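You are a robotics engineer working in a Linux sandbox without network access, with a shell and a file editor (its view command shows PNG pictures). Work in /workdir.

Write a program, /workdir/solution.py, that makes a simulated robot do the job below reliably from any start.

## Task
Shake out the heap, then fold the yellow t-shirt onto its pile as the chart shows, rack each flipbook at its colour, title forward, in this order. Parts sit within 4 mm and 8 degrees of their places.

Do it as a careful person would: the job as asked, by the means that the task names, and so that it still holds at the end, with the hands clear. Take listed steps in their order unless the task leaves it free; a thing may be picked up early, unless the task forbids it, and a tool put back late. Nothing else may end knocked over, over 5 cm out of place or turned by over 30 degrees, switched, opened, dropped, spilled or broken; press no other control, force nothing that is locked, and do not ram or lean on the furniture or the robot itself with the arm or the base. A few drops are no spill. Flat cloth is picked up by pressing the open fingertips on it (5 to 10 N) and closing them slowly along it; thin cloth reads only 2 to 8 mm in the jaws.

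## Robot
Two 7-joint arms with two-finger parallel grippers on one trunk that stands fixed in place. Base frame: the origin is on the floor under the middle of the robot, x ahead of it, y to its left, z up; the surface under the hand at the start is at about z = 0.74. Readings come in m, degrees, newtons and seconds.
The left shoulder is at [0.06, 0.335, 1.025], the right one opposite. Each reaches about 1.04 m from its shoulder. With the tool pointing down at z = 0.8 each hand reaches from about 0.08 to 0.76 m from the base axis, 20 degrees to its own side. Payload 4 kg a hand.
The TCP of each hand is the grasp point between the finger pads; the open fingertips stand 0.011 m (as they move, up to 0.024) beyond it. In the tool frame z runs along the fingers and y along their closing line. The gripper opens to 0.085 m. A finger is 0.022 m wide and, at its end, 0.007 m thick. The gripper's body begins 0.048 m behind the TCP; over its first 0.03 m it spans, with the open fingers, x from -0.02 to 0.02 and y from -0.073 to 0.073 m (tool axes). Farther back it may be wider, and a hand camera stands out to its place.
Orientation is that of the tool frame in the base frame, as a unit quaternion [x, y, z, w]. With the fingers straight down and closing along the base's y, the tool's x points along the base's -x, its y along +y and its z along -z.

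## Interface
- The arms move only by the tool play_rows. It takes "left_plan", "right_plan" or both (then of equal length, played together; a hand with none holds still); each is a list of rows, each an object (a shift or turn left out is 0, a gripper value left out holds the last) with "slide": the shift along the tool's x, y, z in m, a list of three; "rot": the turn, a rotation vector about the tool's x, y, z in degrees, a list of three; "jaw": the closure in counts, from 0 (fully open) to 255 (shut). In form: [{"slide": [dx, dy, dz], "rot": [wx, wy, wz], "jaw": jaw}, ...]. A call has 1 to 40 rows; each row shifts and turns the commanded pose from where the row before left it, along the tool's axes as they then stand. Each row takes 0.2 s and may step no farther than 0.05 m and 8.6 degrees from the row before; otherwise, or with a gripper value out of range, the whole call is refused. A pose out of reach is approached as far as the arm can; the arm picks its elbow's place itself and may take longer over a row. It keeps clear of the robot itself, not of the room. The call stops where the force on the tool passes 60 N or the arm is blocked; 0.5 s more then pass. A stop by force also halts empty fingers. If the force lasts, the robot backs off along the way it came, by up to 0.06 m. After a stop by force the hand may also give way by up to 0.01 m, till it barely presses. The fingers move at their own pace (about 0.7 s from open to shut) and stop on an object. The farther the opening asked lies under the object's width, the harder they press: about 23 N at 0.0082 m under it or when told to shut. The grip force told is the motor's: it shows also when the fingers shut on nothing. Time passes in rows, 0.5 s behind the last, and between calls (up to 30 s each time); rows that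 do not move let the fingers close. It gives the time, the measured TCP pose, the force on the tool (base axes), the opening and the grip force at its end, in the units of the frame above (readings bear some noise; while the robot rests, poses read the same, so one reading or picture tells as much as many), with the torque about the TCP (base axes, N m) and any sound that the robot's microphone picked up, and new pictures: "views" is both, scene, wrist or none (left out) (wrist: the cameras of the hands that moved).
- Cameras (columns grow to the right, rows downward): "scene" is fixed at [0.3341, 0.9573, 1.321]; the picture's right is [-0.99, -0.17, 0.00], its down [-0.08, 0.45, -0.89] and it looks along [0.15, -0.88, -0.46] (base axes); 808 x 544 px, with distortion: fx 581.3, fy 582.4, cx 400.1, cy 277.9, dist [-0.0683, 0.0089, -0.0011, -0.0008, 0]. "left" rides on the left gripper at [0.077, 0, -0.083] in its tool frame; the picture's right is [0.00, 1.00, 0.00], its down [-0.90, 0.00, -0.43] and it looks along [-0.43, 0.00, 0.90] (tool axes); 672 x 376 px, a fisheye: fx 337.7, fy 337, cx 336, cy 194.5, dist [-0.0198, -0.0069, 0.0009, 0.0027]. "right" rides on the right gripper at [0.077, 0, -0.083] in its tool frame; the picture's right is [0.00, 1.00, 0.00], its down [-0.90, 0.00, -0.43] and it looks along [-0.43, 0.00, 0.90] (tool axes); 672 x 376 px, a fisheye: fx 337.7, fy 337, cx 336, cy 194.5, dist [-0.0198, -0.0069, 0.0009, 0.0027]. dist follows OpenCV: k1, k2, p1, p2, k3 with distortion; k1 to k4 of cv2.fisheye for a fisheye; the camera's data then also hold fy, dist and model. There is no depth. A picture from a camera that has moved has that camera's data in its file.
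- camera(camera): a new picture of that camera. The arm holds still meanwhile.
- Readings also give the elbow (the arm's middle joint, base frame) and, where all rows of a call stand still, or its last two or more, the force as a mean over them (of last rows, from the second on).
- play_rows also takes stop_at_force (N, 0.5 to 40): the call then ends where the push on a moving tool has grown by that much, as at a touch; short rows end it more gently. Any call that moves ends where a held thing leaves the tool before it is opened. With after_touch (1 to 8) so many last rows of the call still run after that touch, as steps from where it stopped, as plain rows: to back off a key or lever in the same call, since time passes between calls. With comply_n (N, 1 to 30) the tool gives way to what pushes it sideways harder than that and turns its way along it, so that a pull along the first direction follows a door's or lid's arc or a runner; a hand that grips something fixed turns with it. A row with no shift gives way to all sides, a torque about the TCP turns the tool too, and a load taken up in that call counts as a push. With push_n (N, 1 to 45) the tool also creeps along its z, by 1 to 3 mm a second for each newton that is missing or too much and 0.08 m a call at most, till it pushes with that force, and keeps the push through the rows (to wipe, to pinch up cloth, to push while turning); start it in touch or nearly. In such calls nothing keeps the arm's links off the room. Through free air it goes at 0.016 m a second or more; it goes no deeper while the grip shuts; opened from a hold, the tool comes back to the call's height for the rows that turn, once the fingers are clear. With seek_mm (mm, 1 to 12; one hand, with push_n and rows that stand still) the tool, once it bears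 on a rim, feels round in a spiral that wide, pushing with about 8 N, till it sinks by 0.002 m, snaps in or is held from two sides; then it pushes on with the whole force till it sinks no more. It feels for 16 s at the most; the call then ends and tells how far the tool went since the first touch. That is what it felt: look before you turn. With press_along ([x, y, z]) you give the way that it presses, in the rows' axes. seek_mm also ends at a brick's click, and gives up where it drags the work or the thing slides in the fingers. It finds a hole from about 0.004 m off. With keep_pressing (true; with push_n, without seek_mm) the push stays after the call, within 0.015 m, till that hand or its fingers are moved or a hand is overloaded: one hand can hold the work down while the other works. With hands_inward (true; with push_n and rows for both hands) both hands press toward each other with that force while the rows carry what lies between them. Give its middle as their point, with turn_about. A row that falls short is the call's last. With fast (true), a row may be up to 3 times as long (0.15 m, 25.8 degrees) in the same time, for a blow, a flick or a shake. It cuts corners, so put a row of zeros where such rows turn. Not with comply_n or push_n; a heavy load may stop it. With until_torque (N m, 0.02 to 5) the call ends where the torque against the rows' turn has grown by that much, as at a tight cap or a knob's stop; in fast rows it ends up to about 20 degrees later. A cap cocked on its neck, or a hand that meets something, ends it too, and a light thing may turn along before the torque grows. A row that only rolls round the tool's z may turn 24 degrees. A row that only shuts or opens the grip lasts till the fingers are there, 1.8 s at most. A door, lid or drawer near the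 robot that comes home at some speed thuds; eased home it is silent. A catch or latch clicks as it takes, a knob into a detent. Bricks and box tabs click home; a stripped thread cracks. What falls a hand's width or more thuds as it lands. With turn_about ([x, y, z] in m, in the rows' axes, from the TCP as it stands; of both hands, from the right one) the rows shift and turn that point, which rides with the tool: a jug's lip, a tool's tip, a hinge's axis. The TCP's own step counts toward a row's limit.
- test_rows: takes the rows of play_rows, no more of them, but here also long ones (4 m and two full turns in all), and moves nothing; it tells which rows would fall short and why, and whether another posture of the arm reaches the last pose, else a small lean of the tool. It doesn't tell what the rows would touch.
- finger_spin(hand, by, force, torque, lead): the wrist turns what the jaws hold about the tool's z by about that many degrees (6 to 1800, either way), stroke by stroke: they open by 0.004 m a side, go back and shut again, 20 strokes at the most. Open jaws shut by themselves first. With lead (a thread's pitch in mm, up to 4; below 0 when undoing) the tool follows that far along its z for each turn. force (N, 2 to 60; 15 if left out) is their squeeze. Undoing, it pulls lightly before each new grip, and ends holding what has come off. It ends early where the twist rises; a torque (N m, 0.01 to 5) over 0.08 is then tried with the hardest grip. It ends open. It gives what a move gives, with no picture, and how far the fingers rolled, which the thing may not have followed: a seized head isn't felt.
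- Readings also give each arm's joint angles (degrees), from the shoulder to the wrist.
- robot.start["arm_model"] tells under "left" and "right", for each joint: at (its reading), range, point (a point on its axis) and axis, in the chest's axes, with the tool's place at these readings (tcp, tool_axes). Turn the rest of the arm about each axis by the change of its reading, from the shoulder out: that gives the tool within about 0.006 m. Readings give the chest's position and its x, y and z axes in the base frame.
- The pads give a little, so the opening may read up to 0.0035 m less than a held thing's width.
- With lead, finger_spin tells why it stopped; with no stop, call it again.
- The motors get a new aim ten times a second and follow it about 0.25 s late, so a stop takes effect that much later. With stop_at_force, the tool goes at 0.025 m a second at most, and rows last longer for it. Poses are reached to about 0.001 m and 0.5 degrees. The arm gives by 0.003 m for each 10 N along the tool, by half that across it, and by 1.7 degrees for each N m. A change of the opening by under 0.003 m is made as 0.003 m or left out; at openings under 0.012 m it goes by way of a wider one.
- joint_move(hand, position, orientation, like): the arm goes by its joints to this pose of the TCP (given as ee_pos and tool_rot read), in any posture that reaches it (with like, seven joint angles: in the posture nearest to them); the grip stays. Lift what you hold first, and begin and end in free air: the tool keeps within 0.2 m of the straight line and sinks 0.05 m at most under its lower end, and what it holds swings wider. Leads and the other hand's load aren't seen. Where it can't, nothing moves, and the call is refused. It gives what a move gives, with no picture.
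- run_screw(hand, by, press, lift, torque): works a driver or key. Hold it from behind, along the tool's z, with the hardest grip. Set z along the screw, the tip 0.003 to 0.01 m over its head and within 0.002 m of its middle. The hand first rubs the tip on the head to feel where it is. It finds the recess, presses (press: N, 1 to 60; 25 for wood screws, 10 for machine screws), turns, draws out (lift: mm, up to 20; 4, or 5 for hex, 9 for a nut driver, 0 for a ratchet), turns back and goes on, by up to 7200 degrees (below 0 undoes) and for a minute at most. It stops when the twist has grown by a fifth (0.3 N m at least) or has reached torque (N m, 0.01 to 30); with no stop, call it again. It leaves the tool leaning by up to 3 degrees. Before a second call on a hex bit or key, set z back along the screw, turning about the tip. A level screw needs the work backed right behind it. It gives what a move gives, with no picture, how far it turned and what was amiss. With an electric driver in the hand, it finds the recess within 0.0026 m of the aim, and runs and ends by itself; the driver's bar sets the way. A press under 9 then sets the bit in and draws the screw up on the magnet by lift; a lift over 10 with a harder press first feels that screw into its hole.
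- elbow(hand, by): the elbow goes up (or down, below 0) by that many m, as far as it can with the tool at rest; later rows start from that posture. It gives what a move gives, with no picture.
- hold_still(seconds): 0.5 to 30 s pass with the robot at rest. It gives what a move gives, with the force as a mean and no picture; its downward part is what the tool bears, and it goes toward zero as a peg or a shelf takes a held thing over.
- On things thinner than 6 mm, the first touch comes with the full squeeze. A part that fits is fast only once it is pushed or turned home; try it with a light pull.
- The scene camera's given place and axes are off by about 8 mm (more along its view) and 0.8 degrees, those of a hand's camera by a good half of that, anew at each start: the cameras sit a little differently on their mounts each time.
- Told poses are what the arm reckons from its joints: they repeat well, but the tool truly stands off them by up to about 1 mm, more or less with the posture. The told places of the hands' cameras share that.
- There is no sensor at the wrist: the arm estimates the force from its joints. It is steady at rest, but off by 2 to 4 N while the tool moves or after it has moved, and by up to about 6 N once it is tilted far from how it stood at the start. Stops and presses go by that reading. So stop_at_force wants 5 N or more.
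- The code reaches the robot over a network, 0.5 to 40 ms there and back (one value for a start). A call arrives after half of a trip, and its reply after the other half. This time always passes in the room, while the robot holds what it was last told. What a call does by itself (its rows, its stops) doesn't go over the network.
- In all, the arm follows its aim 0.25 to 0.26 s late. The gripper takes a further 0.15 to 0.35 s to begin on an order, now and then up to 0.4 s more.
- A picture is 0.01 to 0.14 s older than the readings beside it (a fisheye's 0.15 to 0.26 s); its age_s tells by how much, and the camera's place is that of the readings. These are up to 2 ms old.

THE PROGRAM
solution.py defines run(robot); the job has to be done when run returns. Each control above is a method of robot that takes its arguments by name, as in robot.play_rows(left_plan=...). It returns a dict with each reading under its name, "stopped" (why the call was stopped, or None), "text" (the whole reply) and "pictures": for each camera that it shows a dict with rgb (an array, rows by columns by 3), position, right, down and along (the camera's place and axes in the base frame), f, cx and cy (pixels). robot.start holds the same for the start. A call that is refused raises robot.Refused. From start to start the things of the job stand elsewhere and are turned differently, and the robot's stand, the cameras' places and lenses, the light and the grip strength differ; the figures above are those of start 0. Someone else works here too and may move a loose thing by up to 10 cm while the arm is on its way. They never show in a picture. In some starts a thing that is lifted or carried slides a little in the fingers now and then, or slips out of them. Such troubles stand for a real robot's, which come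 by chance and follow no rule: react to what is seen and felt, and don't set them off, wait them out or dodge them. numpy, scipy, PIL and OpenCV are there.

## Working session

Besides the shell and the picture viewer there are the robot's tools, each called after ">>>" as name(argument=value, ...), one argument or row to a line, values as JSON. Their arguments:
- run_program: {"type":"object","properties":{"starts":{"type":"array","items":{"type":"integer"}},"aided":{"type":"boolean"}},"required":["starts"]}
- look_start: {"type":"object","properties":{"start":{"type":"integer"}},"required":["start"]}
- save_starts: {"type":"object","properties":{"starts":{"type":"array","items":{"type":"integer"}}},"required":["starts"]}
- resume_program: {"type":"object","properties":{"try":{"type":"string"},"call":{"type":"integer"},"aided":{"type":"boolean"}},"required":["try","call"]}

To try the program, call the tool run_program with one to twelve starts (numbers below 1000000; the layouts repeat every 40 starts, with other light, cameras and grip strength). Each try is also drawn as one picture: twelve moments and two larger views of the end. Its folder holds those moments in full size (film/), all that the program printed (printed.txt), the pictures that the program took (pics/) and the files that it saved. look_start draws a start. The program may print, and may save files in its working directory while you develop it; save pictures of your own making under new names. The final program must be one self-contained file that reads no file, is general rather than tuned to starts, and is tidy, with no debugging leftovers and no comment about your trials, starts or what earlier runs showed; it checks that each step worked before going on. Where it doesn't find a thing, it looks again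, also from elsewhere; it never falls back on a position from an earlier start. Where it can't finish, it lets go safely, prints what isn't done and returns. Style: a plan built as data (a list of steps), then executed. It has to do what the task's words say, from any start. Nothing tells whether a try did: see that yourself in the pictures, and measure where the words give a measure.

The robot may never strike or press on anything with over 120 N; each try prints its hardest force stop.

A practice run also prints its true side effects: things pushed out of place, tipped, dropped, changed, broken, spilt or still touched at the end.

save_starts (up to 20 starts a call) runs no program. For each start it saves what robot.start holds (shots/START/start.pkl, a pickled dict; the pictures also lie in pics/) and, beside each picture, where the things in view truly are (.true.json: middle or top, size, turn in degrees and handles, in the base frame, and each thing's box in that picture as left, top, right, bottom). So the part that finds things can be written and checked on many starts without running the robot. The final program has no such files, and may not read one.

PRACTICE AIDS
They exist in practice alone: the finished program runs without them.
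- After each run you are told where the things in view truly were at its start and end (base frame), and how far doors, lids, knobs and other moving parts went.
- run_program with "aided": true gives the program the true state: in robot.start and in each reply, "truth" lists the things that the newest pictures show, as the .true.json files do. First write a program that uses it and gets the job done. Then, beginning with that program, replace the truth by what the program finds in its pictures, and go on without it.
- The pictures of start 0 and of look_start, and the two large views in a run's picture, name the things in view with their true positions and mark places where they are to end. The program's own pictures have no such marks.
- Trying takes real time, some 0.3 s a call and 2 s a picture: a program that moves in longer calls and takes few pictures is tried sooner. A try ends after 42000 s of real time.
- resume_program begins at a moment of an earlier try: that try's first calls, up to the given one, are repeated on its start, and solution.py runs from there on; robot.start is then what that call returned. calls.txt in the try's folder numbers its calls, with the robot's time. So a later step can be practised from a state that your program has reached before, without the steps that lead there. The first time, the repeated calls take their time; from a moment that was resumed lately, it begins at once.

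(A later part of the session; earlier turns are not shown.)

View /workdir/tmp/m.png

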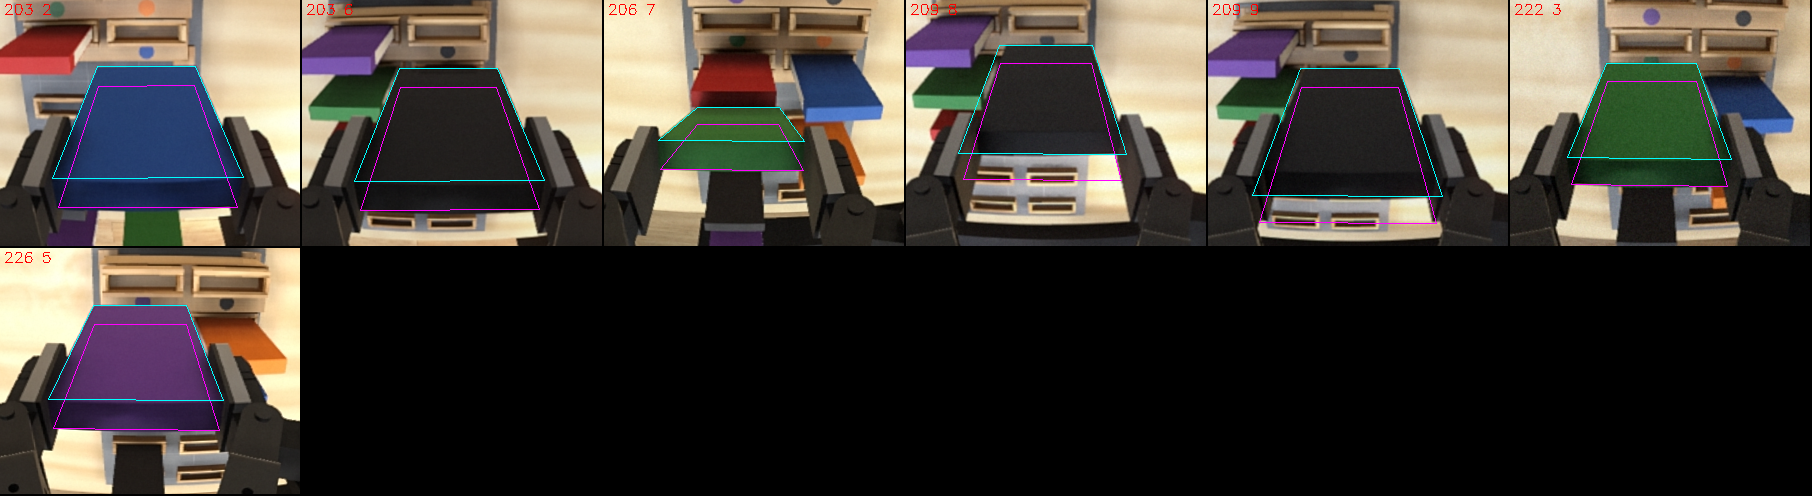

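```bash
cd /workdir && wc -l src/parts/* && cat src/parts/70_books.py
```

```text
   52 src/parts/00_head.py
  142 src/parts/10_geometry.py
  104 src/parts/20_view.py
  105 src/parts/30_rig.py
  159 src/parts/40_findrack.py
  103 src/parts/45_findfallen.py
  143 src/parts/50_findshirt.py
  149 src/parts/60_survey.py
  118 src/parts/62_cloth.py
  135 src/parts/64_spread.py
  191 src/parts/66_fold.py
  145 src/parts/70_books.py
  145 src/parts/75_fallen.py
   62 src/parts/90_plan.py
 1753 total
# ---------------------------------------------------------------- racking the books

BOOK_LEAN = 8           # degrees; lets the camera see the back of a book that was leaning
DRAW = 0.025            # takes a book's foot out of its holder

# The tool's pose on a book, the way to draw the book out, the size between the fingers, and the book's own pose.
Grip = namedtuple("Grip", "place axes out size middle book_axes")


def pocket_of(job, slot):
    """The frame of a pocket and the height of its floor."""
    ahead, left, dot_z = DOTS[slot]
    return job.rack.moved(ahead + DOT_TO_POCKET, left), dot_z - 0.001


def look_at_rack(job):
    """Bring up to date where the rack is and which of its pockets hold their books."""
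    for ahead in (0.02, 0.02, -0.06, 0.1, 0.02):
        view = look_down(job, "left", job.rack.moved(ahead), 0.37)
        measured = measure_rack(view, job.rack, job.colours)
        if measured:
            break
        job.rack = spot_rack(view, job.colours) or job.rack
    else:
        raise Trouble("the rack is not to be seen")
    job.rack = measured[0]
    pockets = [pocket_of(job, slot) for slot in range(len(DOTS))]
    job.filled = [find_book(view, pocket, (0.012, 0.007), colour, floor + BOOK_TALL) is not None
                  for (pocket, floor), colour in zip(pockets, job.colours)]


def find_standing_book(job, slot):
    for ahead, left in ((-0.15, 0.0), (-0.1, 0.0), (-0.15, -0.12), (-0.15, 0.12)):
        view = look_down(job, "left", job.rack.moved(ahead, left), 0.37)
        book = find_book(view, job.rack.moved(-0.16, left), (0.09, 0.09), job.colours[slot], BOARD_TOP + BOOK_TALL)
        if book:
            return book
    raise Trouble("the book is not in its holder")


def over_pocket(job, slot):
    """Where the tool is with a book that hangs over its pocket, clear of the other books."""
    floors = [pocket_of(job, other)[1] for other, filled in enumerate(job.filled) if filled]
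    return pocket_of(job, slot)[0].point(0, 0, max([BOARD_TOP + 0.005] + floors) + BOOK_TALL + 0.015 + BOOK_HANGS)


def upright_grip(job, slot, book, foot):
    """The grip on the width of a book that stands at height `foot`."""
    place = book.point(0, 0, foot + BOOK_HANGS)
    tips = [point - FINGER_TIP * UP for point in (place, over_pocket(job, slot))]
    leans = [lean_for("left", tips, heading, BOOK_LEAN) for heading in (book.heading, job.rack.heading)]
    axes = facing(book.heading, max(leans, key=lambda lean: abs(lean - BOOK_LEAN)))
    return Grip(place, axes, UP, BOOK_WIDE, book.point(0, 0, foot + BOOK_TALL / 2), book.axes)


def has_book(job, size):
    return abs(job.rig.opening("left") - size) < 0.006


def take_book(job, grip):
    """Come down on a book, square to the fingers' closing line, grip it and draw it out a little."""
    rig, (place, axes) = job.rig, grip[:2]
    near = place + 0.04 * unit(UP - axes[2, 1] * axes[:, 1])
    rig.travel("left", at_height(near, max(place[2] + 0.1, TABLE + 0.23)), axes)
    rig.follow({"left": [(near, axes, jaw_for(grip.size + 0.013))] * 2})
    unloaded = rig.force("left")
    if rig.move({"left": (place, axes)}, stop_at_force=10) and np.linalg.norm(rig.pose("left")[0] - place) > 0.009:
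        raise Trouble("the fingers met something beside the book")
    rig.jaws({"left": SHUT})
    if not has_book(job, grip.size):
        raise Trouble("the book is not in the fingers")
    rig.move({"left": (place + DRAW * grip.out, axes)})
    print("load", rig.force("left") - unloaded)
    if (unloaded - rig.force("left"))[2] > 5.5:
        rig.move({"left": (place, axes)}, stop_at_force=20)
        raise Trouble("the book is stuck")


def let_book_go(job, size=BOOK_WIDE):
    job.rig.jaws({"left": jaw_for(size + 0.008)})
    job.rig.follow({"left": [job.rig.shifted("left", 0.07 * UP), (*job.rig.shifted("left", 0.08 * UP), OPEN)]})


def seat_book(job, pocket, floor, pivot):
    """See how the book hangs from `pivot`, in the tool's frame, and lower it upright into a pocket.

    Where it meets the rim, it is tried again a little to each side."""
    rig = job.rig
    for ahead, left in ((0, 0), (0, 1.7), (0, -1.7), (2.5, 0), (-2.5, 0), (0, 3.5), (0, -3.5)):
        rig.settle()
        place, axes = rig.pose("left")
        foot, swing = held_book(rig.look("left"), place + axes @ pivot, axes)
        axes = facing(pocket.heading, -swing)
        seat = pocket.point(ahead / 1000, left / 1000, floor) - axes @ (pivot + foot)
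        hover = seat + (POCKET_DEPTH + 0.007) * UP
        above = at_height(seat, max(rig.pose("left")[0][2], hover[2]))
        rig.follow({"left": [(above, axes), (hover, axes), (hover, axes)]}, step=0.03)
        for force in (10, 14):
            rig.move({"left": (seat - 0.003 * UP, axes)}, stop_at_force=force)
            height = rig.pose("left")[0][2] - seat[2]
            print("short", ahead, left, height)
            if not 0.004 < height < POCKET_DEPTH - 0.004:
                break
        if height < 0.01:
            return
        rig.move({"left": rig.shifted("left", (POCKET_DEPTH + 0.015 - height) * UP)})
    raise Trouble("the book would not go into its pocket")


def carry_book(job, slot, grip):
    """Take a book by its width and put it into its pocket or, failing that, back."""
    rig, (place, axes) = job.rig, grip[:2]
    (pocket, floor), over = pocket_of(job, slot), over_pocket(job, slot)
    pivot = axes.T @ (grip.middle + (BOOK_HANGS - BOOK_TALL / 2) * grip.book_axes[:, 2] - place)
    drawn, upright = place + DRAW * grip.out, pocket.axes @ grip.book_axes.T @ axes
    lifted = at_height(drawn, max(over[2], place[2] + 0.12))
    way = [(drawn, axes), (lifted, axes), (over - upright @ pivot, upright)]
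    take_book(job, grip)
    try:
        rig.follow({"left": way[1:]}, step=0.03)
        seat_book(job, pocket, floor, pivot)
    except Trouble:
        if has_book(job, BOOK_WIDE) and rig.state["left_gripper_force"] > 10:
            rig.follow({"left": way[::-1]}, step=0.03)
            rig.move({"left": (place, axes)}, stop_at_force=12)
            let_book_go(job)
        raise
    let_book_go(job)


def rack_book(job, slot):
    look_at_rack(job)
    job.astray[slot] += 1
    if job.astray[slot] > 1:
        rack_fallen_book(job, slot)
    elif not job.filled[slot]:
        carry_book(job, slot, upright_grip(job, slot, find_standing_book(job, slot), BOARD_TOP))
    job.astray[slot] = 0


def check_rack(job):
    look_at_rack(job)
    if not all(job.filled):
        job.astray.update(slot for slot, filled in enumerate(job.filled) if not filled)
        raise Trouble(f"{job.filled.count(False)} of the pockets lack their books")
```

```bash
cd /workdir && cat src/parts/75_fallen.py && cat src/parts/90_plan.py
```

```text
# ---------------------------------------------------------------- racking a book that has fallen

OVER_BOOKS = TABLE + 0.27
UPRIGHT, *LYING = np.eye(3), turn("y", 90), turn("y", -90), turn("x", 90), turn("x", -90)


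def locate_book(job, slot, others, middle):
    """A book's middle and axes, as seen from all round a point and then from all round the book."""
    views = []
    for reach, scale in ((0.25, 1.3), (0.06, 1.0)):
        stations = SEARCH_STATIONS * (scale, scale, scale, 1)
        views += views_round(job, "left", at_height(middle, TABLE + 0.05), stations)
        score, middle, axes = fit_book(job, slot, others, views, middle, reach)
    if score < 0.00005:
        raise Trouble("the book is not to be seen")
    return middle, axes


def other_books(job, slot):
    """The frames and top heights of the other books that stand in pockets and holders."""
    view, books = look_down(job, "left", job.rack.moved(-0.15), 0.37), []
    for other in set(range(len(DOTS))) - {slot}:
        book, foot = pocket_of(job, other)
        if not job.filled[other]:
            book = find_book(view, job.rack.moved(-0.16), (0.09, 0.09), job.colours[other], BOARD_TOP + BOOK_TALL)
            foot = BOARD_TOP
        if book:
            books.append((book, foot + BOOK_TALL))
    return books


def hand_spots(opening):
    """Points all over the fingers, the gripper's body and its camera, in the tool's frame."""
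    inner = opening / 2
    boxes = (((-0.011, 0.011), (inner, inner + 0.008), (-0.02, 0.019)),
             ((-0.018, 0.018), (inner, inner + 0.03), (-0.048, -0.02)),
             ((-0.02, 0.02), (0, 0.073), (-0.078, -0.048)),
             ((-0.045, 0.045), (0, 0.05), (-0.3, -0.078)),
             ((0.045, 0.098), (0, 0.063), (-0.11, -0.07)))
    half = np.concatenate([grid(*(np.linspace(low, high, 2 + int((high - low) / 0.012)) for low, high in box))
                           for box in boxes])
    return np.concatenate([half, half * (1, -1, 1)])


def is_free(job, books, spots, place, axes):
    """Whether the left hand can come down to a pose, clear of the table, the rack and these books."""
    points = place + spots @ axes.T
    if np.any(points[:, 2] < rack_height(job.rack, points) + 0.001) or inside_books(books, points).any():
        return False
    return reaches("left", place, axes) and reaches("left", at_height(place, OVER_BOOKS), axes)


def free_grips(job, books, middle, book_axes):
    """For each way the tool can point, the free grip nearest the book's top; with what it costs."""
    back, left, up = book_axes.T
    out = unit(UP + 3 * max(up[2] - 0.5, 0.0) * up)
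    pad = grid(np.linspace(-0.01, 0.01, 8), 0.0, np.linspace(-0.018, 0.018, 13))
    shifts = grid((0, 0.004, -0.004, 0.007, -0.007), np.arange(0, 0.08, 0.015), np.arange(0, 0.025, 0.003))
    efforts = np.abs(shifts) @ (2000, 1000, 1000)
    for size, closing, across in ((BOOK_WIDE, left, back), (BOOK_THICK, back, left)):
        spots = hand_spots(size + 0.013)
        for lean, side in itertools.product(range(-176, 180, 8), (1, -1)):
            fingers = np.sin(np.radians(lean)) * across - np.cos(np.radians(lean)) * up
            axes = np.array([np.cross(side * closing, fingers), side * closing, fingers]).T
            steep = np.degrees(np.arccos(np.clip(-fingers[2], -1, 1)))
            if steep > 52:
                continue
            places = middle + (BOOK_HANGS - BOOK_TALL / 2 - shifts[:, 1:2]) * up - (shifts * (1, 0, 1)) @ axes.T
            touching = np.abs((places[:, None] + pad @ axes.T - middle) @ book_axes) < BOOK_SIZE / 2
            overlaps = touching.all(-1).mean(-1)
            costs = efforts - 50 * overlaps + 1.6 * abs(lean - BOOK_LEAN) + steep + 150 * abs(closing[2])
            for i in np.argsort(costs):
                if overlaps[i] > 0.13 and is_free(job, books, spots, places[i], axes):
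                    direct = size == BOOK_WIDE and side < 0 and -8 <= lean <= 32 and not shifts[i, 1]
                    yield costs[i] - 100 * direct, direct, Grip(places[i], axes, out, size, middle, book_axes)
                    break


def place_to_rest(job, books, grip, rest):
    """Where on the free table a gripped book can be put down in this attitude: a frame and the tool's pose."""
    spots, height = hand_spots(grip.size + 0.013), np.abs(rest[2]) @ BOOK_SIZE / 2
    offset, axes = rest @ grip.book_axes.T @ (grip.place - grip.middle), rest @ grip.book_axes.T @ grip.axes
    for by, ahead in itertools.product(sorted(range(-165, 181, 15), key=abs), (0.0, -0.1, 0.1, -0.18, 0.2)):
        spot = job.rack.moved(ahead, -0.24, by)
        pose = spot.point(0, 0, TABLE + height + 0.01) + spot.axes @ offset, spot.axes @ axes
        from_above = spot.point(0, 0, TABLE + BOOK_HANGS), facing(spot.heading, 15)
        if is_free(job, books, spots, *pose) and (rest is not UPRIGHT or is_free(job, books, spots, *from_above)):
            return spot, pose
    return None


def put_book(job, grip, place, axes):
    """Take a book up and put it down on the table under this pose of the tool."""
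    rig = job.rig
    take_book(job, grip)
    rig.move({"left": (at_height(rig.pose("left")[0], OVER_BOOKS), grip.axes)}, step=0.03)
    rig.travel("left", at_height(place, OVER_BOOKS), axes)
    rig.follow({"left": [(place + 0.012 * UP, axes)] * 2})
    rig.move({"left": (place - 0.02 * UP, axes)}, stop_at_force=7)
    let_book_go(job, grip.size)


def rack_by_grip(job, slot, books, grip, direct):
    """Rack a book in this grip, at once or after standing it on the table; False if the grip allows neither."""
    if not direct or not reaches("left", over_pocket(job, slot), job.rack.axes @ grip.book_axes.T @ grip.axes):
        standing = place_to_rest(job, books, grip, UPRIGHT)
        if standing is None:
            return False
        spot, pose = standing
        print("stand", grip.place, grip.axes[:, 2], spot.origin, spot.heading)
        put_book(job, grip, *pose)
        view = look_down(job, "left", Frame(spot.origin), 0.37)
        book = find_book(view, spot, (0.025, 0.025), job.colours[slot], TABLE + BOOK_TALL)
        if book is None:
            raise Trouble("the book does not stand where it was put")
        grip = upright_grip(job, slot, book, TABLE)
    carry_book(job, slot, grip)
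    return True


def lay_aside(job, books, grips):
    """Lay a book on the free table, where the fingers can get at its top, and return that place."""
    for grip, rest in itertools.product(grips, LYING):
        lying = (rest @ grip.book_axes.T @ grip.axes)[2, 2] < -0.35 and place_to_rest(job, books, grip, rest)
        if lying:
            print("aside", grip.place, grip.axes[:, 2], lying[0].origin, lying[0].heading)
            put_book(job, grip, *lying[1])
            return lying[0].origin
    raise Trouble("the fingers cannot get at the book where it lies")


def rack_fallen_book(job, slot):
    """Find a book in whatever pose and rack it. The more tries have failed, the more the grip is varied."""
    books, (pocket, floor) = other_books(job, slot), pocket_of(job, slot)
    around, variety = job.rack.point(-0.05, -0.03), 25 * (job.astray[slot] - 2)
    for _ in range(2):
        middle, book_axes = locate_book(job, slot, books, around)
        if job.filled[slot] and np.linalg.norm(middle - pocket.point(0, 0, floor + BOOK_TALL / 2)) < 0.006:
            return
        options = sorted(free_grips(job, books, middle, book_axes),
                         key=lambda option: job.random.normal(option[0], variety))
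        if any(rack_by_grip(job, slot, books, grip, direct) for _, direct, grip in options):
            return
        around = lay_aside(job, books, [grip for *_, grip in options])
    raise Trouble("the book cannot be stood up")
# ---------------------------------------------------------------- the plan

def clear_hands(job):
    for hand in HANDS:
        park(job, hand)


# A step is tried up to `tries` times, each time from the step named `again_from`.
Step = namedtuple("Step", "name action needs tries again_from", defaults=(None,))

FIND_RACK, FIND_PILE = "find the rack", "find the pile"
SPREAD = "shake the shirt out and spread it face down"
LEFT_IN, RIGHT_IN, HEM_UP = "fold the left side in", "fold the right side in", "fold the hem up"
STACK = "turn the shirt over onto its pile"
BOOKS = [f"rack the book of pocket {slot + 1}" for slot in range(len(DOTS))]

PLAN = [
    Step(FIND_RACK, survey_rack, None, 2),
    Step(FIND_PILE, survey_pile, FIND_RACK, 2),
    Step(SPREAD, spread_shirt, FIND_PILE, 4),
    Step(LEFT_IN, partial(fold_side, side=1), SPREAD, 3, SPREAD),
    Step(RIGHT_IN, partial(fold_side, side=-1), LEFT_IN, 3, SPREAD),
    Step(HEM_UP, fold_hem, RIGHT_IN, 3, SPREAD),
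    Step(STACK, stack_shirt, HEM_UP, 3, SPREAD),
    Step("pat the middle flat", partial(pat_shirt, jaw=170, above=0.016), STACK, 1),
    Step("pat the sides flat", partial(pat_shirt, jaw=OPEN, above=0.014), STACK, 1),
    Step("pat the whole flat", partial(pat_shirt, jaw=90, above=0.011), STACK, 1),
    Step("check that the shirt lies square on its pile", check_stack, STACK, 1),
    *(Step(name, partial(rack_book, slot=slot), FIND_RACK, 3) for slot, name in enumerate(BOOKS)),
    Step("check the rack", check_rack, FIND_RACK, 2, BOOKS[0]),
    Step("take the hands clear", clear_hands, FIND_PILE, 2),
]


def execute(job, plan):
    """Run the steps in order; returns the names of those that are not done."""
    names = [step.name for step in plan]
    done, failures, index = {None}, Counter(), 0
    while index < len(plan):
        step = plan[index]
        index += 1
        done.discard(step.name)
        if step.needs not in done or failures[step.name] >= step.tries:
            continue
        try:
            step.action(job)
            done.add(step.name)
        except (Trouble, ValueError, IndexError) as trouble:
            print(f"Trouble at '{step.name}': {trouble}")
            let_go(job)
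            failures[step.name] += 1
            if failures[step.name] < step.tries:
                again = names.index(step.name if isinstance(trouble, Missed) else step.again_from or step.name)
                for name in names[again:index - 1]:
                    del failures[name]
                index = again
    return [name for name in names if name not in done]


def run(robot):
    undone = execute(Job(robot), PLAN)
    print("Not done: " + "; ".join(undone) if undone else "All steps are done.")
```

```bash
cd /workdir && cat src/parts/00_head.py src/parts/10_geometry.py src/parts/20_view.py src/parts/30_rig.py
```

```text
"""Shake out, fold and stack the t-shirt, then rack the flipbooks by colour."""
import itertools
from collections import Counter, namedtuple
from functools import partial

import cv2
import numpy as np
from scipy import ndimage
from scipy.optimize import least_squares
from scipy.spatial.transform import Rotation

HANDS = ("left", "right")
SIDE = {"left": 1, "right": -1}
OTHER = {"left": "right", "right": "left"}
UP = np.array([0.0, 0.0, 1.0])
TABLE = 0.74

# The robot. Tool axes: z along the fingers, y along their closing line, camera on the +x side.
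SHOULDER = {hand: np.array([0.06, 0.335 * SIDE[hand], 1.025]) for hand in HANDS}
UPPER_ARM, FOREARM, WRIST_TO_TCP = 0.4208, 0.3143, 0.3095
ARM_FOLDED, ARM_SPAN, WRIST_BEND, WRIST_TURN = 0.275, 0.70, 106.0, 165.0
FINGER_TIP = 0.022
CAMERA_PLACE = np.array([0.077, 0.0, -0.083])
CAMERA_AXES = np.array([[0, 1, 0], [-0.9034, 0, -0.4288], [-0.4288, 0, 0.9034]]).T
MOUNT_ERROR = np.repeat([0.003, 0.005], 3)     # the usual shift and turn of a camera from its told place
FINGER_IN_PICTURE = np.array([(35, 380), (75, 295), (130, 280), (185, 228), (238, 228), (240, 310), (205, 380)])
OPEN, SHUT = 0, 255

# The shirt, lying flat and as the chart folds it, and its pile.
SHIRT_LONG, BODY_HALF, COLLAR_HALF, SLEEVE_AT = 0.425, 0.153, 0.05, 0.14
FOLDED_LONG, FOLDED_HALF = 0.22, 0.091
PILE_TOP = TABLE + 0.051
BESIDE_PILE = 0.148     # from the pile's middle to where open fingers clear its board

# The rack, in a frame between the dots of its middle tier: (ahead, left, height) of each colour dot.
BOARD_TOP = TABLE + 0.009
TIER_DEEP, TIER_HIGH = 0.044, 0.02
DOTS = np.array([(TIER_DEEP * (tier - 1), 0.038 * side, BOARD_TOP + 0.009 + TIER_HIGH * tier)
                 for tier in range(3) for side in (1, -1)])
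UNKNOWN = (None,) * len(DOTS)     # the dots' colours before they are seen
RACK_HALF, BOARD_ENDS, HOLDER_TOP, TABLE_EDGE = 0.078, (-0.225, 0.077), BOARD_TOP + 0.012, -0.26
DOT_RADIUS, DOT_TO_POCKET, POCKET_DEPTH = 0.0062, 0.0208, 0.016
BOOK_THICK, BOOK_WIDE, BOOK_TALL = BOOK_SIZE = np.array([0.012, 0.056, 0.104])
BOOK_HANGS = BOOK_TALL - 0.012     # from the grip to the foot


class Trouble(Exception):
    """A step did not work out."""


class Missed(Trouble):
    """The fingers came up empty, and the work lies as it did."""
# ---------------------------------------------------------------- geometry

def vec(*values):
    return np.array(values, float)


def unit(v):
    return np.asarray(v, float) / np.linalg.norm(v)


def grid(*steps):
    return np.stack(np.meshgrid(*steps), -1).reshape(-1, len(steps))


def at_height(point, z):
    return vec(point[0], point[1], z)


def turn(axis, degrees):
    i, j = {"x": (1, 2), "y": (2, 0), "z": (0, 1)}[axis]
    matrix, angle = np.eye(3), np.radians(degrees)
    matrix[i, i] = matrix[j, j] = np.cos(angle)
    matrix[j, i], matrix[i, j] = np.sin(angle), -np.sin(angle)
    return matrix


def heading_of(v):
    return float(np.degrees(np.arctan2(v[1], v[0])))


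def towards(heading):
    return turn("z", heading)[:, 0]


def wrap(degrees):
    return (degrees + 180.0) % 360.0 - 180.0


class Frame:
    """An upright frame: `ahead` runs along its heading, `left` across it."""

    def __init__(self, origin, heading=0.0):
        self.origin, self.heading = at_height(origin, 0.0), float(heading)
        self.axes = turn("z", heading)

    def point(self, ahead, left=0.0, z=TABLE):
        return self.origin + np.stack(np.broadcast_arrays(ahead, left, z), -1) @ self.axes.T

    def local(self, points):
        return (np.asarray(points)[..., :2] - self.origin[:2]) @ self.axes[:2, :2]

    def moved(self, ahead, left=0.0, by=0.0):
        return Frame(self.point(ahead, left), self.heading + by)


def facing(heading, lean=0.0, roll=0.0):
    """Fingers down, tilted by `lean` toward `heading` and by `roll` to its left; the camera leads."""
    return turn("z", heading) @ turn("x", roll) @ turn("y", -lean) @ np.diag([1.0, -1.0, -1.0])


def tilted(axes, heading, by):
    """The same tool with its fingers swung further toward `heading`."""
    return turn("z", heading) @ turn("y", -by) @ turn("z", -heading) @ axes


def bearing(hand, point):
    return heading_of(point - SHOULDER[hand])


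def stretch(hand, place, axes):
    """How far the wrist is from the shoulder at this tool pose."""
    return np.linalg.norm(place - WRIST_TO_TCP * axes[:, 2] - SHOULDER[hand])


def tips_at(point, axes, clear=0.0):
    """The tool pose that puts the lowest edge of the fingertips `clear` above a point."""
    return point - FINGER_TIP * axes[:, 2] + (0.011 * abs(axes[2, 0]) + clear) * UP, axes


def lean_for(hand, points, heading, liked=0):
    """The lean toward `heading`, nearest to the liked one, with which the fingertips reach all the points."""
    for lean in sorted(range(-20, 70), key=lambda lean: abs(lean - liked)):
        if all(ARM_FOLDED < stretch(hand, *tips_at(point, facing(heading, lean))) < ARM_SPAN for point in points):
            return lean
    return 70


def sight(hand, place, target, heading=0.0):
    """The tool pose whose camera looks at `target` from `place`, or from as near it as the arm gets."""
    place = np.array(place, float)
    for _ in range(80):
        along = unit(target - place)
        right = unit(np.cross(along, towards(heading)))
        axes = np.array([right, np.cross(along, right), along]).T @ CAMERA_AXES.T
        tcp = place - axes @ CAMERA_PLACE
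        span = stretch(hand, tcp, axes)
        if ARM_FOLDED < span < ARM_SPAN:
            break
        place += 0.01 * towards(bearing(hand, place)) * (1 if span <= ARM_FOLDED else -1)
    return tcp, axes


def elbow_up(hand, place, axes):
    """The joint angles that give a tool pose with the elbow on top."""
    wrist = place - WRIST_TO_TCP * axes[:, 2] - SHOULDER[hand]
    span = np.linalg.norm(wrist)

    def corner(a, b, opposite):
        return np.degrees(np.arccos(np.clip((a * a + b * b - opposite ** 2) / (2 * a * b), -1, 1)))

    swing = heading_of(wrist)
    shoulder = np.degrees(np.arccos(wrist[2] / span)) - corner(UPPER_ARM, span, FOREARM)
    elbow = 180.0 - corner(UPPER_ARM, FOREARM, span)
    wrist_turn = (turn("z", swing) @ turn("y", shoulder + elbow)).T @ axes @ turn("z", 180)
    roll = heading_of(wrist_turn[:, 2])
    roll = roll if abs(roll) < 100 else wrap(roll + 180)
    rest = turn("z", -roll) @ wrist_turn
    pitch, spin = heading_of(rest[[2, 0], 2]), heading_of(rest[1, [1, 0]])
    side = SIDE[hand]
    return [float(angle) for angle in (-side * swing, shoulder, 0, elbow, side * roll, pitch, side * spin)]


def reaches(hand, place, axes):
    if not ARM_FOLDED < stretch(hand, place, axes) < ARM_SPAN:
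        return False
    return np.all(np.abs(elbow_up(hand, place, axes)[5:]) < (WRIST_BEND, WRIST_TURN))


def within_reach(hand, point, axes, give=0.0):
    """The pose with the fingertips at a point, tilted from `axes` no more than the arm needs.

    With `give`, the point may come that much nearer to the shoulder."""
    heading = bearing(hand, point)
    for nearer in np.arange(0.0, give + 0.001, 0.02):
        for by in sorted(range(-40, 86, 2), key=abs):
            pose = tips_at(point - nearer * towards(heading), tilted(axes, heading, by))
            downward = -pose[1][2, 2]
            span = ARM_SPAN + (0.02 if downward < 0.35 else 0.0)
            if downward > 0.05 and ARM_FOLDED < stretch(hand, *pose) < span:
                if abs(elbow_up(hand, *pose)[5]) < WRIST_BEND:
                    return pose
    raise Trouble(f"the {hand} hand cannot reach {np.round(point, 2)}")
# ---------------------------------------------------------------- pictures

def tint_of(colours):
    """How yellow each colour is."""
    red, green, blue = np.moveaxis(colours + 4.0, -1, 0)
    return np.log(np.sqrt(red * green) / blue)


class View:
    """A hand camera's picture. `mount` is that camera's shift and turn from its told place."""

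    def __init__(self, picture, mount):
        self.rgb = np.asarray(picture["rgb"])
        self.mount = mount
        self.told_place = np.array(picture["position"], float)
        self.told_axes = np.array([picture["right"], picture["down"], picture["along"]], float).T
        self.focal = vec(picture["f"], picture["fy"])
        self.middle = vec(picture["cx"], picture["cy"])
        self.lens = np.append(np.asarray(picture["dist"], float)[::-1], 1.0)
        self.free = np.ones(self.rgb.shape[:2], np.uint8)
        mirrored = FINGER_IN_PICTURE * (-1, 1) + (self.rgb.shape[1], 0)
        cv2.fillPoly(self.free, [FINGER_IN_PICTURE, mirrored], 0)
        smooth = cv2.blur(self.rgb, (3, 3))
        self.free[(tint_of(smooth) > 0.7) & (smooth[..., 0] > 110)] = 1

    @property
    def place(self):
        return self.told_place + self.told_axes @ self.mount[:3]

    @property
    def axes(self):
        return self.told_axes @ Rotation.from_rotvec(self.mount[3:]).as_matrix()

    def pixels(self, points):
        seen = (points - self.place) @ self.axes
        radius = np.linalg.norm(seen[..., :2], axis=-1, keepdims=True) + 1e-9
        angle = np.arctan2(radius, seen[..., 2:])
        bent = angle * np.polyval(self.lens, np.minimum(angle, 1.4) ** 2)
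        return self.middle + self.focal * seen[..., :2] * bent / radius

    def rays(self, pixels):
        flat = (np.asarray(pixels, float) - self.middle) / self.focal
        bent = np.linalg.norm(flat, axis=-1, keepdims=True) + 1e-9
        angle = bent
        for _ in range(4):
            angle = bent / np.polyval(self.lens, angle ** 2)
        return np.concatenate([flat / bent * np.sin(angle), np.cos(angle)], -1) @ self.axes.T

    def hide(self, frame, ahead, left, top):
        """Leave out the part of the picture that a box on the table takes up."""
        steps = np.linspace(-1, 1, 5)
        box = frame.point(ahead * steps[:, None, None], left * steps[None, :, None], vec(TABLE, top))
        corners = np.clip(self.pixels(box).reshape(-1, 2), -2000, 2000).astype(np.int32)
        cv2.fillConvexPoly(self.free, cv2.convexHull(corners), 0)

    def sample(self, points):
        """The colours at a grid of points, and which of them are in the picture, clear of the fingers."""
        where = self.pixels(points).astype(np.float32)
        colours = cv2.remap(self.rgb.astype(np.float32), where, None, cv2.INTER_LINEAR)
        return colours, cv2.remap(self.free, where, None, cv2.INTER_NEAREST) > 0


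class Patch:
    """A level grid of points about a frame's origin: rows run ahead, columns to the left."""

    def __init__(self, frame, ahead, left, z, pitch):
        self.frame, self.z, self.pitch = frame, z, pitch
        self.ahead = pitch * np.arange(-round(ahead / pitch), round(ahead / pitch) + 1)
        self.left = pitch * np.arange(-round(left / pitch), round(left / pitch) + 1)
        self.points = frame.point(self.ahead[:, None], self.left[None, :], z)

    def point(self, row, column):
        return self.frame.point(self.ahead[0] + self.pitch * row, self.left[0] + self.pitch * column, self.z)


def calibrate_by_features(views):
    """Fit the views' common mount so that the rays to features which two of them show meet."""
    mount, sift, matcher = views[0].mount, cv2.SIFT_create(contrastThreshold=0.015), cv2.BFMatcher()
    features = [sift.detectAndCompute(cv2.cvtColor(view.rgb, cv2.COLOR_RGB2GRAY), view.free) for view in views]
    pairs = []
    for i, j in itertools.combinations(range(len(views)), 2):
        (spots_i, marks_i), (spots_j, marks_j) = features[i], features[j]
        if min(len(spots_i), len(spots_j)) < 2:
            continue
        good = [a for a, b in matcher.knnMatch(marks_i, marks_j, k=2) if a.distance < 0.75 * b.distance]
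        if good:
            pairs.append((views[i], np.array([spots_i[m.queryIdx].pt for m in good]),
                          views[j], np.array([spots_j[m.trainIdx].pt for m in good])))

    def misses(scaled):
        mount[:] = scaled * MOUNT_ERROR
        found = [scaled]
        for a, pixels_a, b, pixels_b in pairs:
            base = unit(b.place - a.place)
            normal_a, normal_b = np.cross(base, a.rays(pixels_a)), np.cross(base, b.rays(pixels_b))
            spread = np.sqrt(np.sum(normal_a ** 2 + normal_b ** 2, 1))
            found.append(a.focal[0] * np.cross(normal_a, normal_b) @ base / spread)
        return np.concatenate(found)

    scaled = np.zeros(6)
    for tolerance in (3.0, 1.0, 0.5):
        scaled = least_squares(misses, scaled, loss="cauchy", f_scale=tolerance).x
    sound = np.sum(np.abs(misses(scaled)[6:]) < 1.0) >= 40 and np.abs(scaled).max() < 5.0
    mount[:] = scaled * MOUNT_ERROR * sound
# ---------------------------------------------------------------- arms

def jaw_for(opening):
    return int(np.clip(230 - 2640 * opening, OPEN, SHUT))


class Rig:
    """The robot's controls in terms of base-frame poses: a pose is (place, axes)."""

    def __init__(self, robot):
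        self.robot = robot
        self.state = dict(robot.start)
        self.mounts = {hand: np.zeros(6) for hand in HANDS}
        self.aims = {}

    def call(self, control, **arguments):
        try:
            reply = getattr(self.robot, control)(**arguments)
        except self.robot.Refused as refusal:
            raise Trouble(f"{control} was refused: {refusal}") from refusal
        self.state.update(reply)
        return reply

    def pose(self, hand):
        return vec(*self.state[hand + "_ee_pos"]), Rotation.from_quat(self.state[hand + "_tool_rot"]).as_matrix()

    def opening(self, hand):
        return self.state[hand + "_opening"]

    def force(self, hand):
        return vec(*self.state[hand + "_ft_force"])

    def commanded(self, hand):
        """Where rows start from: an arm that presses on something stands short of its aim."""
        if hand in self.aims and np.linalg.norm(self.force(hand)) > 3.5:
            return self.aims[hand]
        return self.pose(hand)

    def follow(self, ways, step=0.045, twist=8.0, slack=0.016, **options):
        """Lead the hands together through their ways, lists of (place, axes) or (place, axes, jaw).

        Returns why a touch stopped them, if `stop_at_force` is given and one did."""
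        here = {hand: self.commanded(hand) for hand in ways}
        plans = {hand: [] for hand in ways}
        for goals in zip(*ways.values()):
            legs = {hand: (goal[0] - here[hand][0], Rotation.from_matrix(here[hand][1].T @ goal[1]).as_rotvec())
                    for hand, goal in zip(ways, goals)}
            count = max(1, *(int(np.ceil(max(np.linalg.norm(shift) / step, np.degrees(np.linalg.norm(spin)) / twist)))
                             for shift, spin in legs.values()))
            for hand, goal in zip(ways, goals):
                shift, spin = legs[hand]
                for k in range(count):
                    axes = here[hand][1] @ Rotation.from_rotvec(spin * k / count).as_matrix()
                    row = {"slide": (axes.T @ shift / count).tolist(), "rot": np.degrees(spin / count).tolist()}
                    plans[hand].append({**row, "jaw": int(goal[2])} if len(goal) > 2 else row)
                here[hand] = goal[:2]
        stopped = None
        for first in range(0, len(next(iter(plans.values()))), 40):
            rows = {hand + "_plan": plan[first:first + 40] for hand, plan in plans.items()}
            stopped = self.call("play_rows", **rows, **options).get("stopped")
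            if stopped:
                break
        missed = [hand for hand in ways if np.linalg.norm(self.pose(hand)[0] - here[hand][0]) > slack]
        if not (stopped or missed):
            self.aims.update(here)
            return None
        for hand in ways:
            self.aims.pop(hand, None)
        if stopped and "stop_at_force" in options and "left the tool" not in stopped:
            return stopped
        raise Trouble(stopped or f"the {missed[0]} hand fell short of its place")

    def move(self, goals, **options):
        return self.follow({hand: [goal] for hand, goal in goals.items()}, **options)

    def dash(self, ways):
        self.follow(ways, step=0.14, twist=20.0, slack=0.025, fast=True)

    def shifted(self, hand, shift):
        place, axes = self.pose(hand)
        return place + shift, axes

    def tips(self, hand):
        place, axes = self.pose(hand)
        return place + FINGER_TIP * axes[:, 2]

    def travel(self, hand, place, axes, slack=0.012):
        """Go through free air by the joints, which also sets the elbow back on top."""
        self.aims.pop(hand, None)
        try:
            self.call("joint_move", hand=hand, position=place.tolist(), like=elbow_up(hand, place, axes),
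                      orientation=Rotation.from_matrix(axes).as_quat().tolist())
        except Trouble:
            self.move({hand: (place, axes)}, slack=slack)
        if np.linalg.norm(self.pose(hand)[0] - place) > slack:
            raise Trouble(f"the {hand} hand did not get to its place")

    def jaws(self, closures):
        self.call("play_rows", **{hand + "_plan": [{"jaw": int(jaw)}] for hand, jaw in closures.items()})

    def look(self, hand):
        return View(self.call("camera", camera=hand)["pictures"][hand], self.mounts[hand])

    def settle(self):
        self.call("hold_still", seconds=0.5)
```

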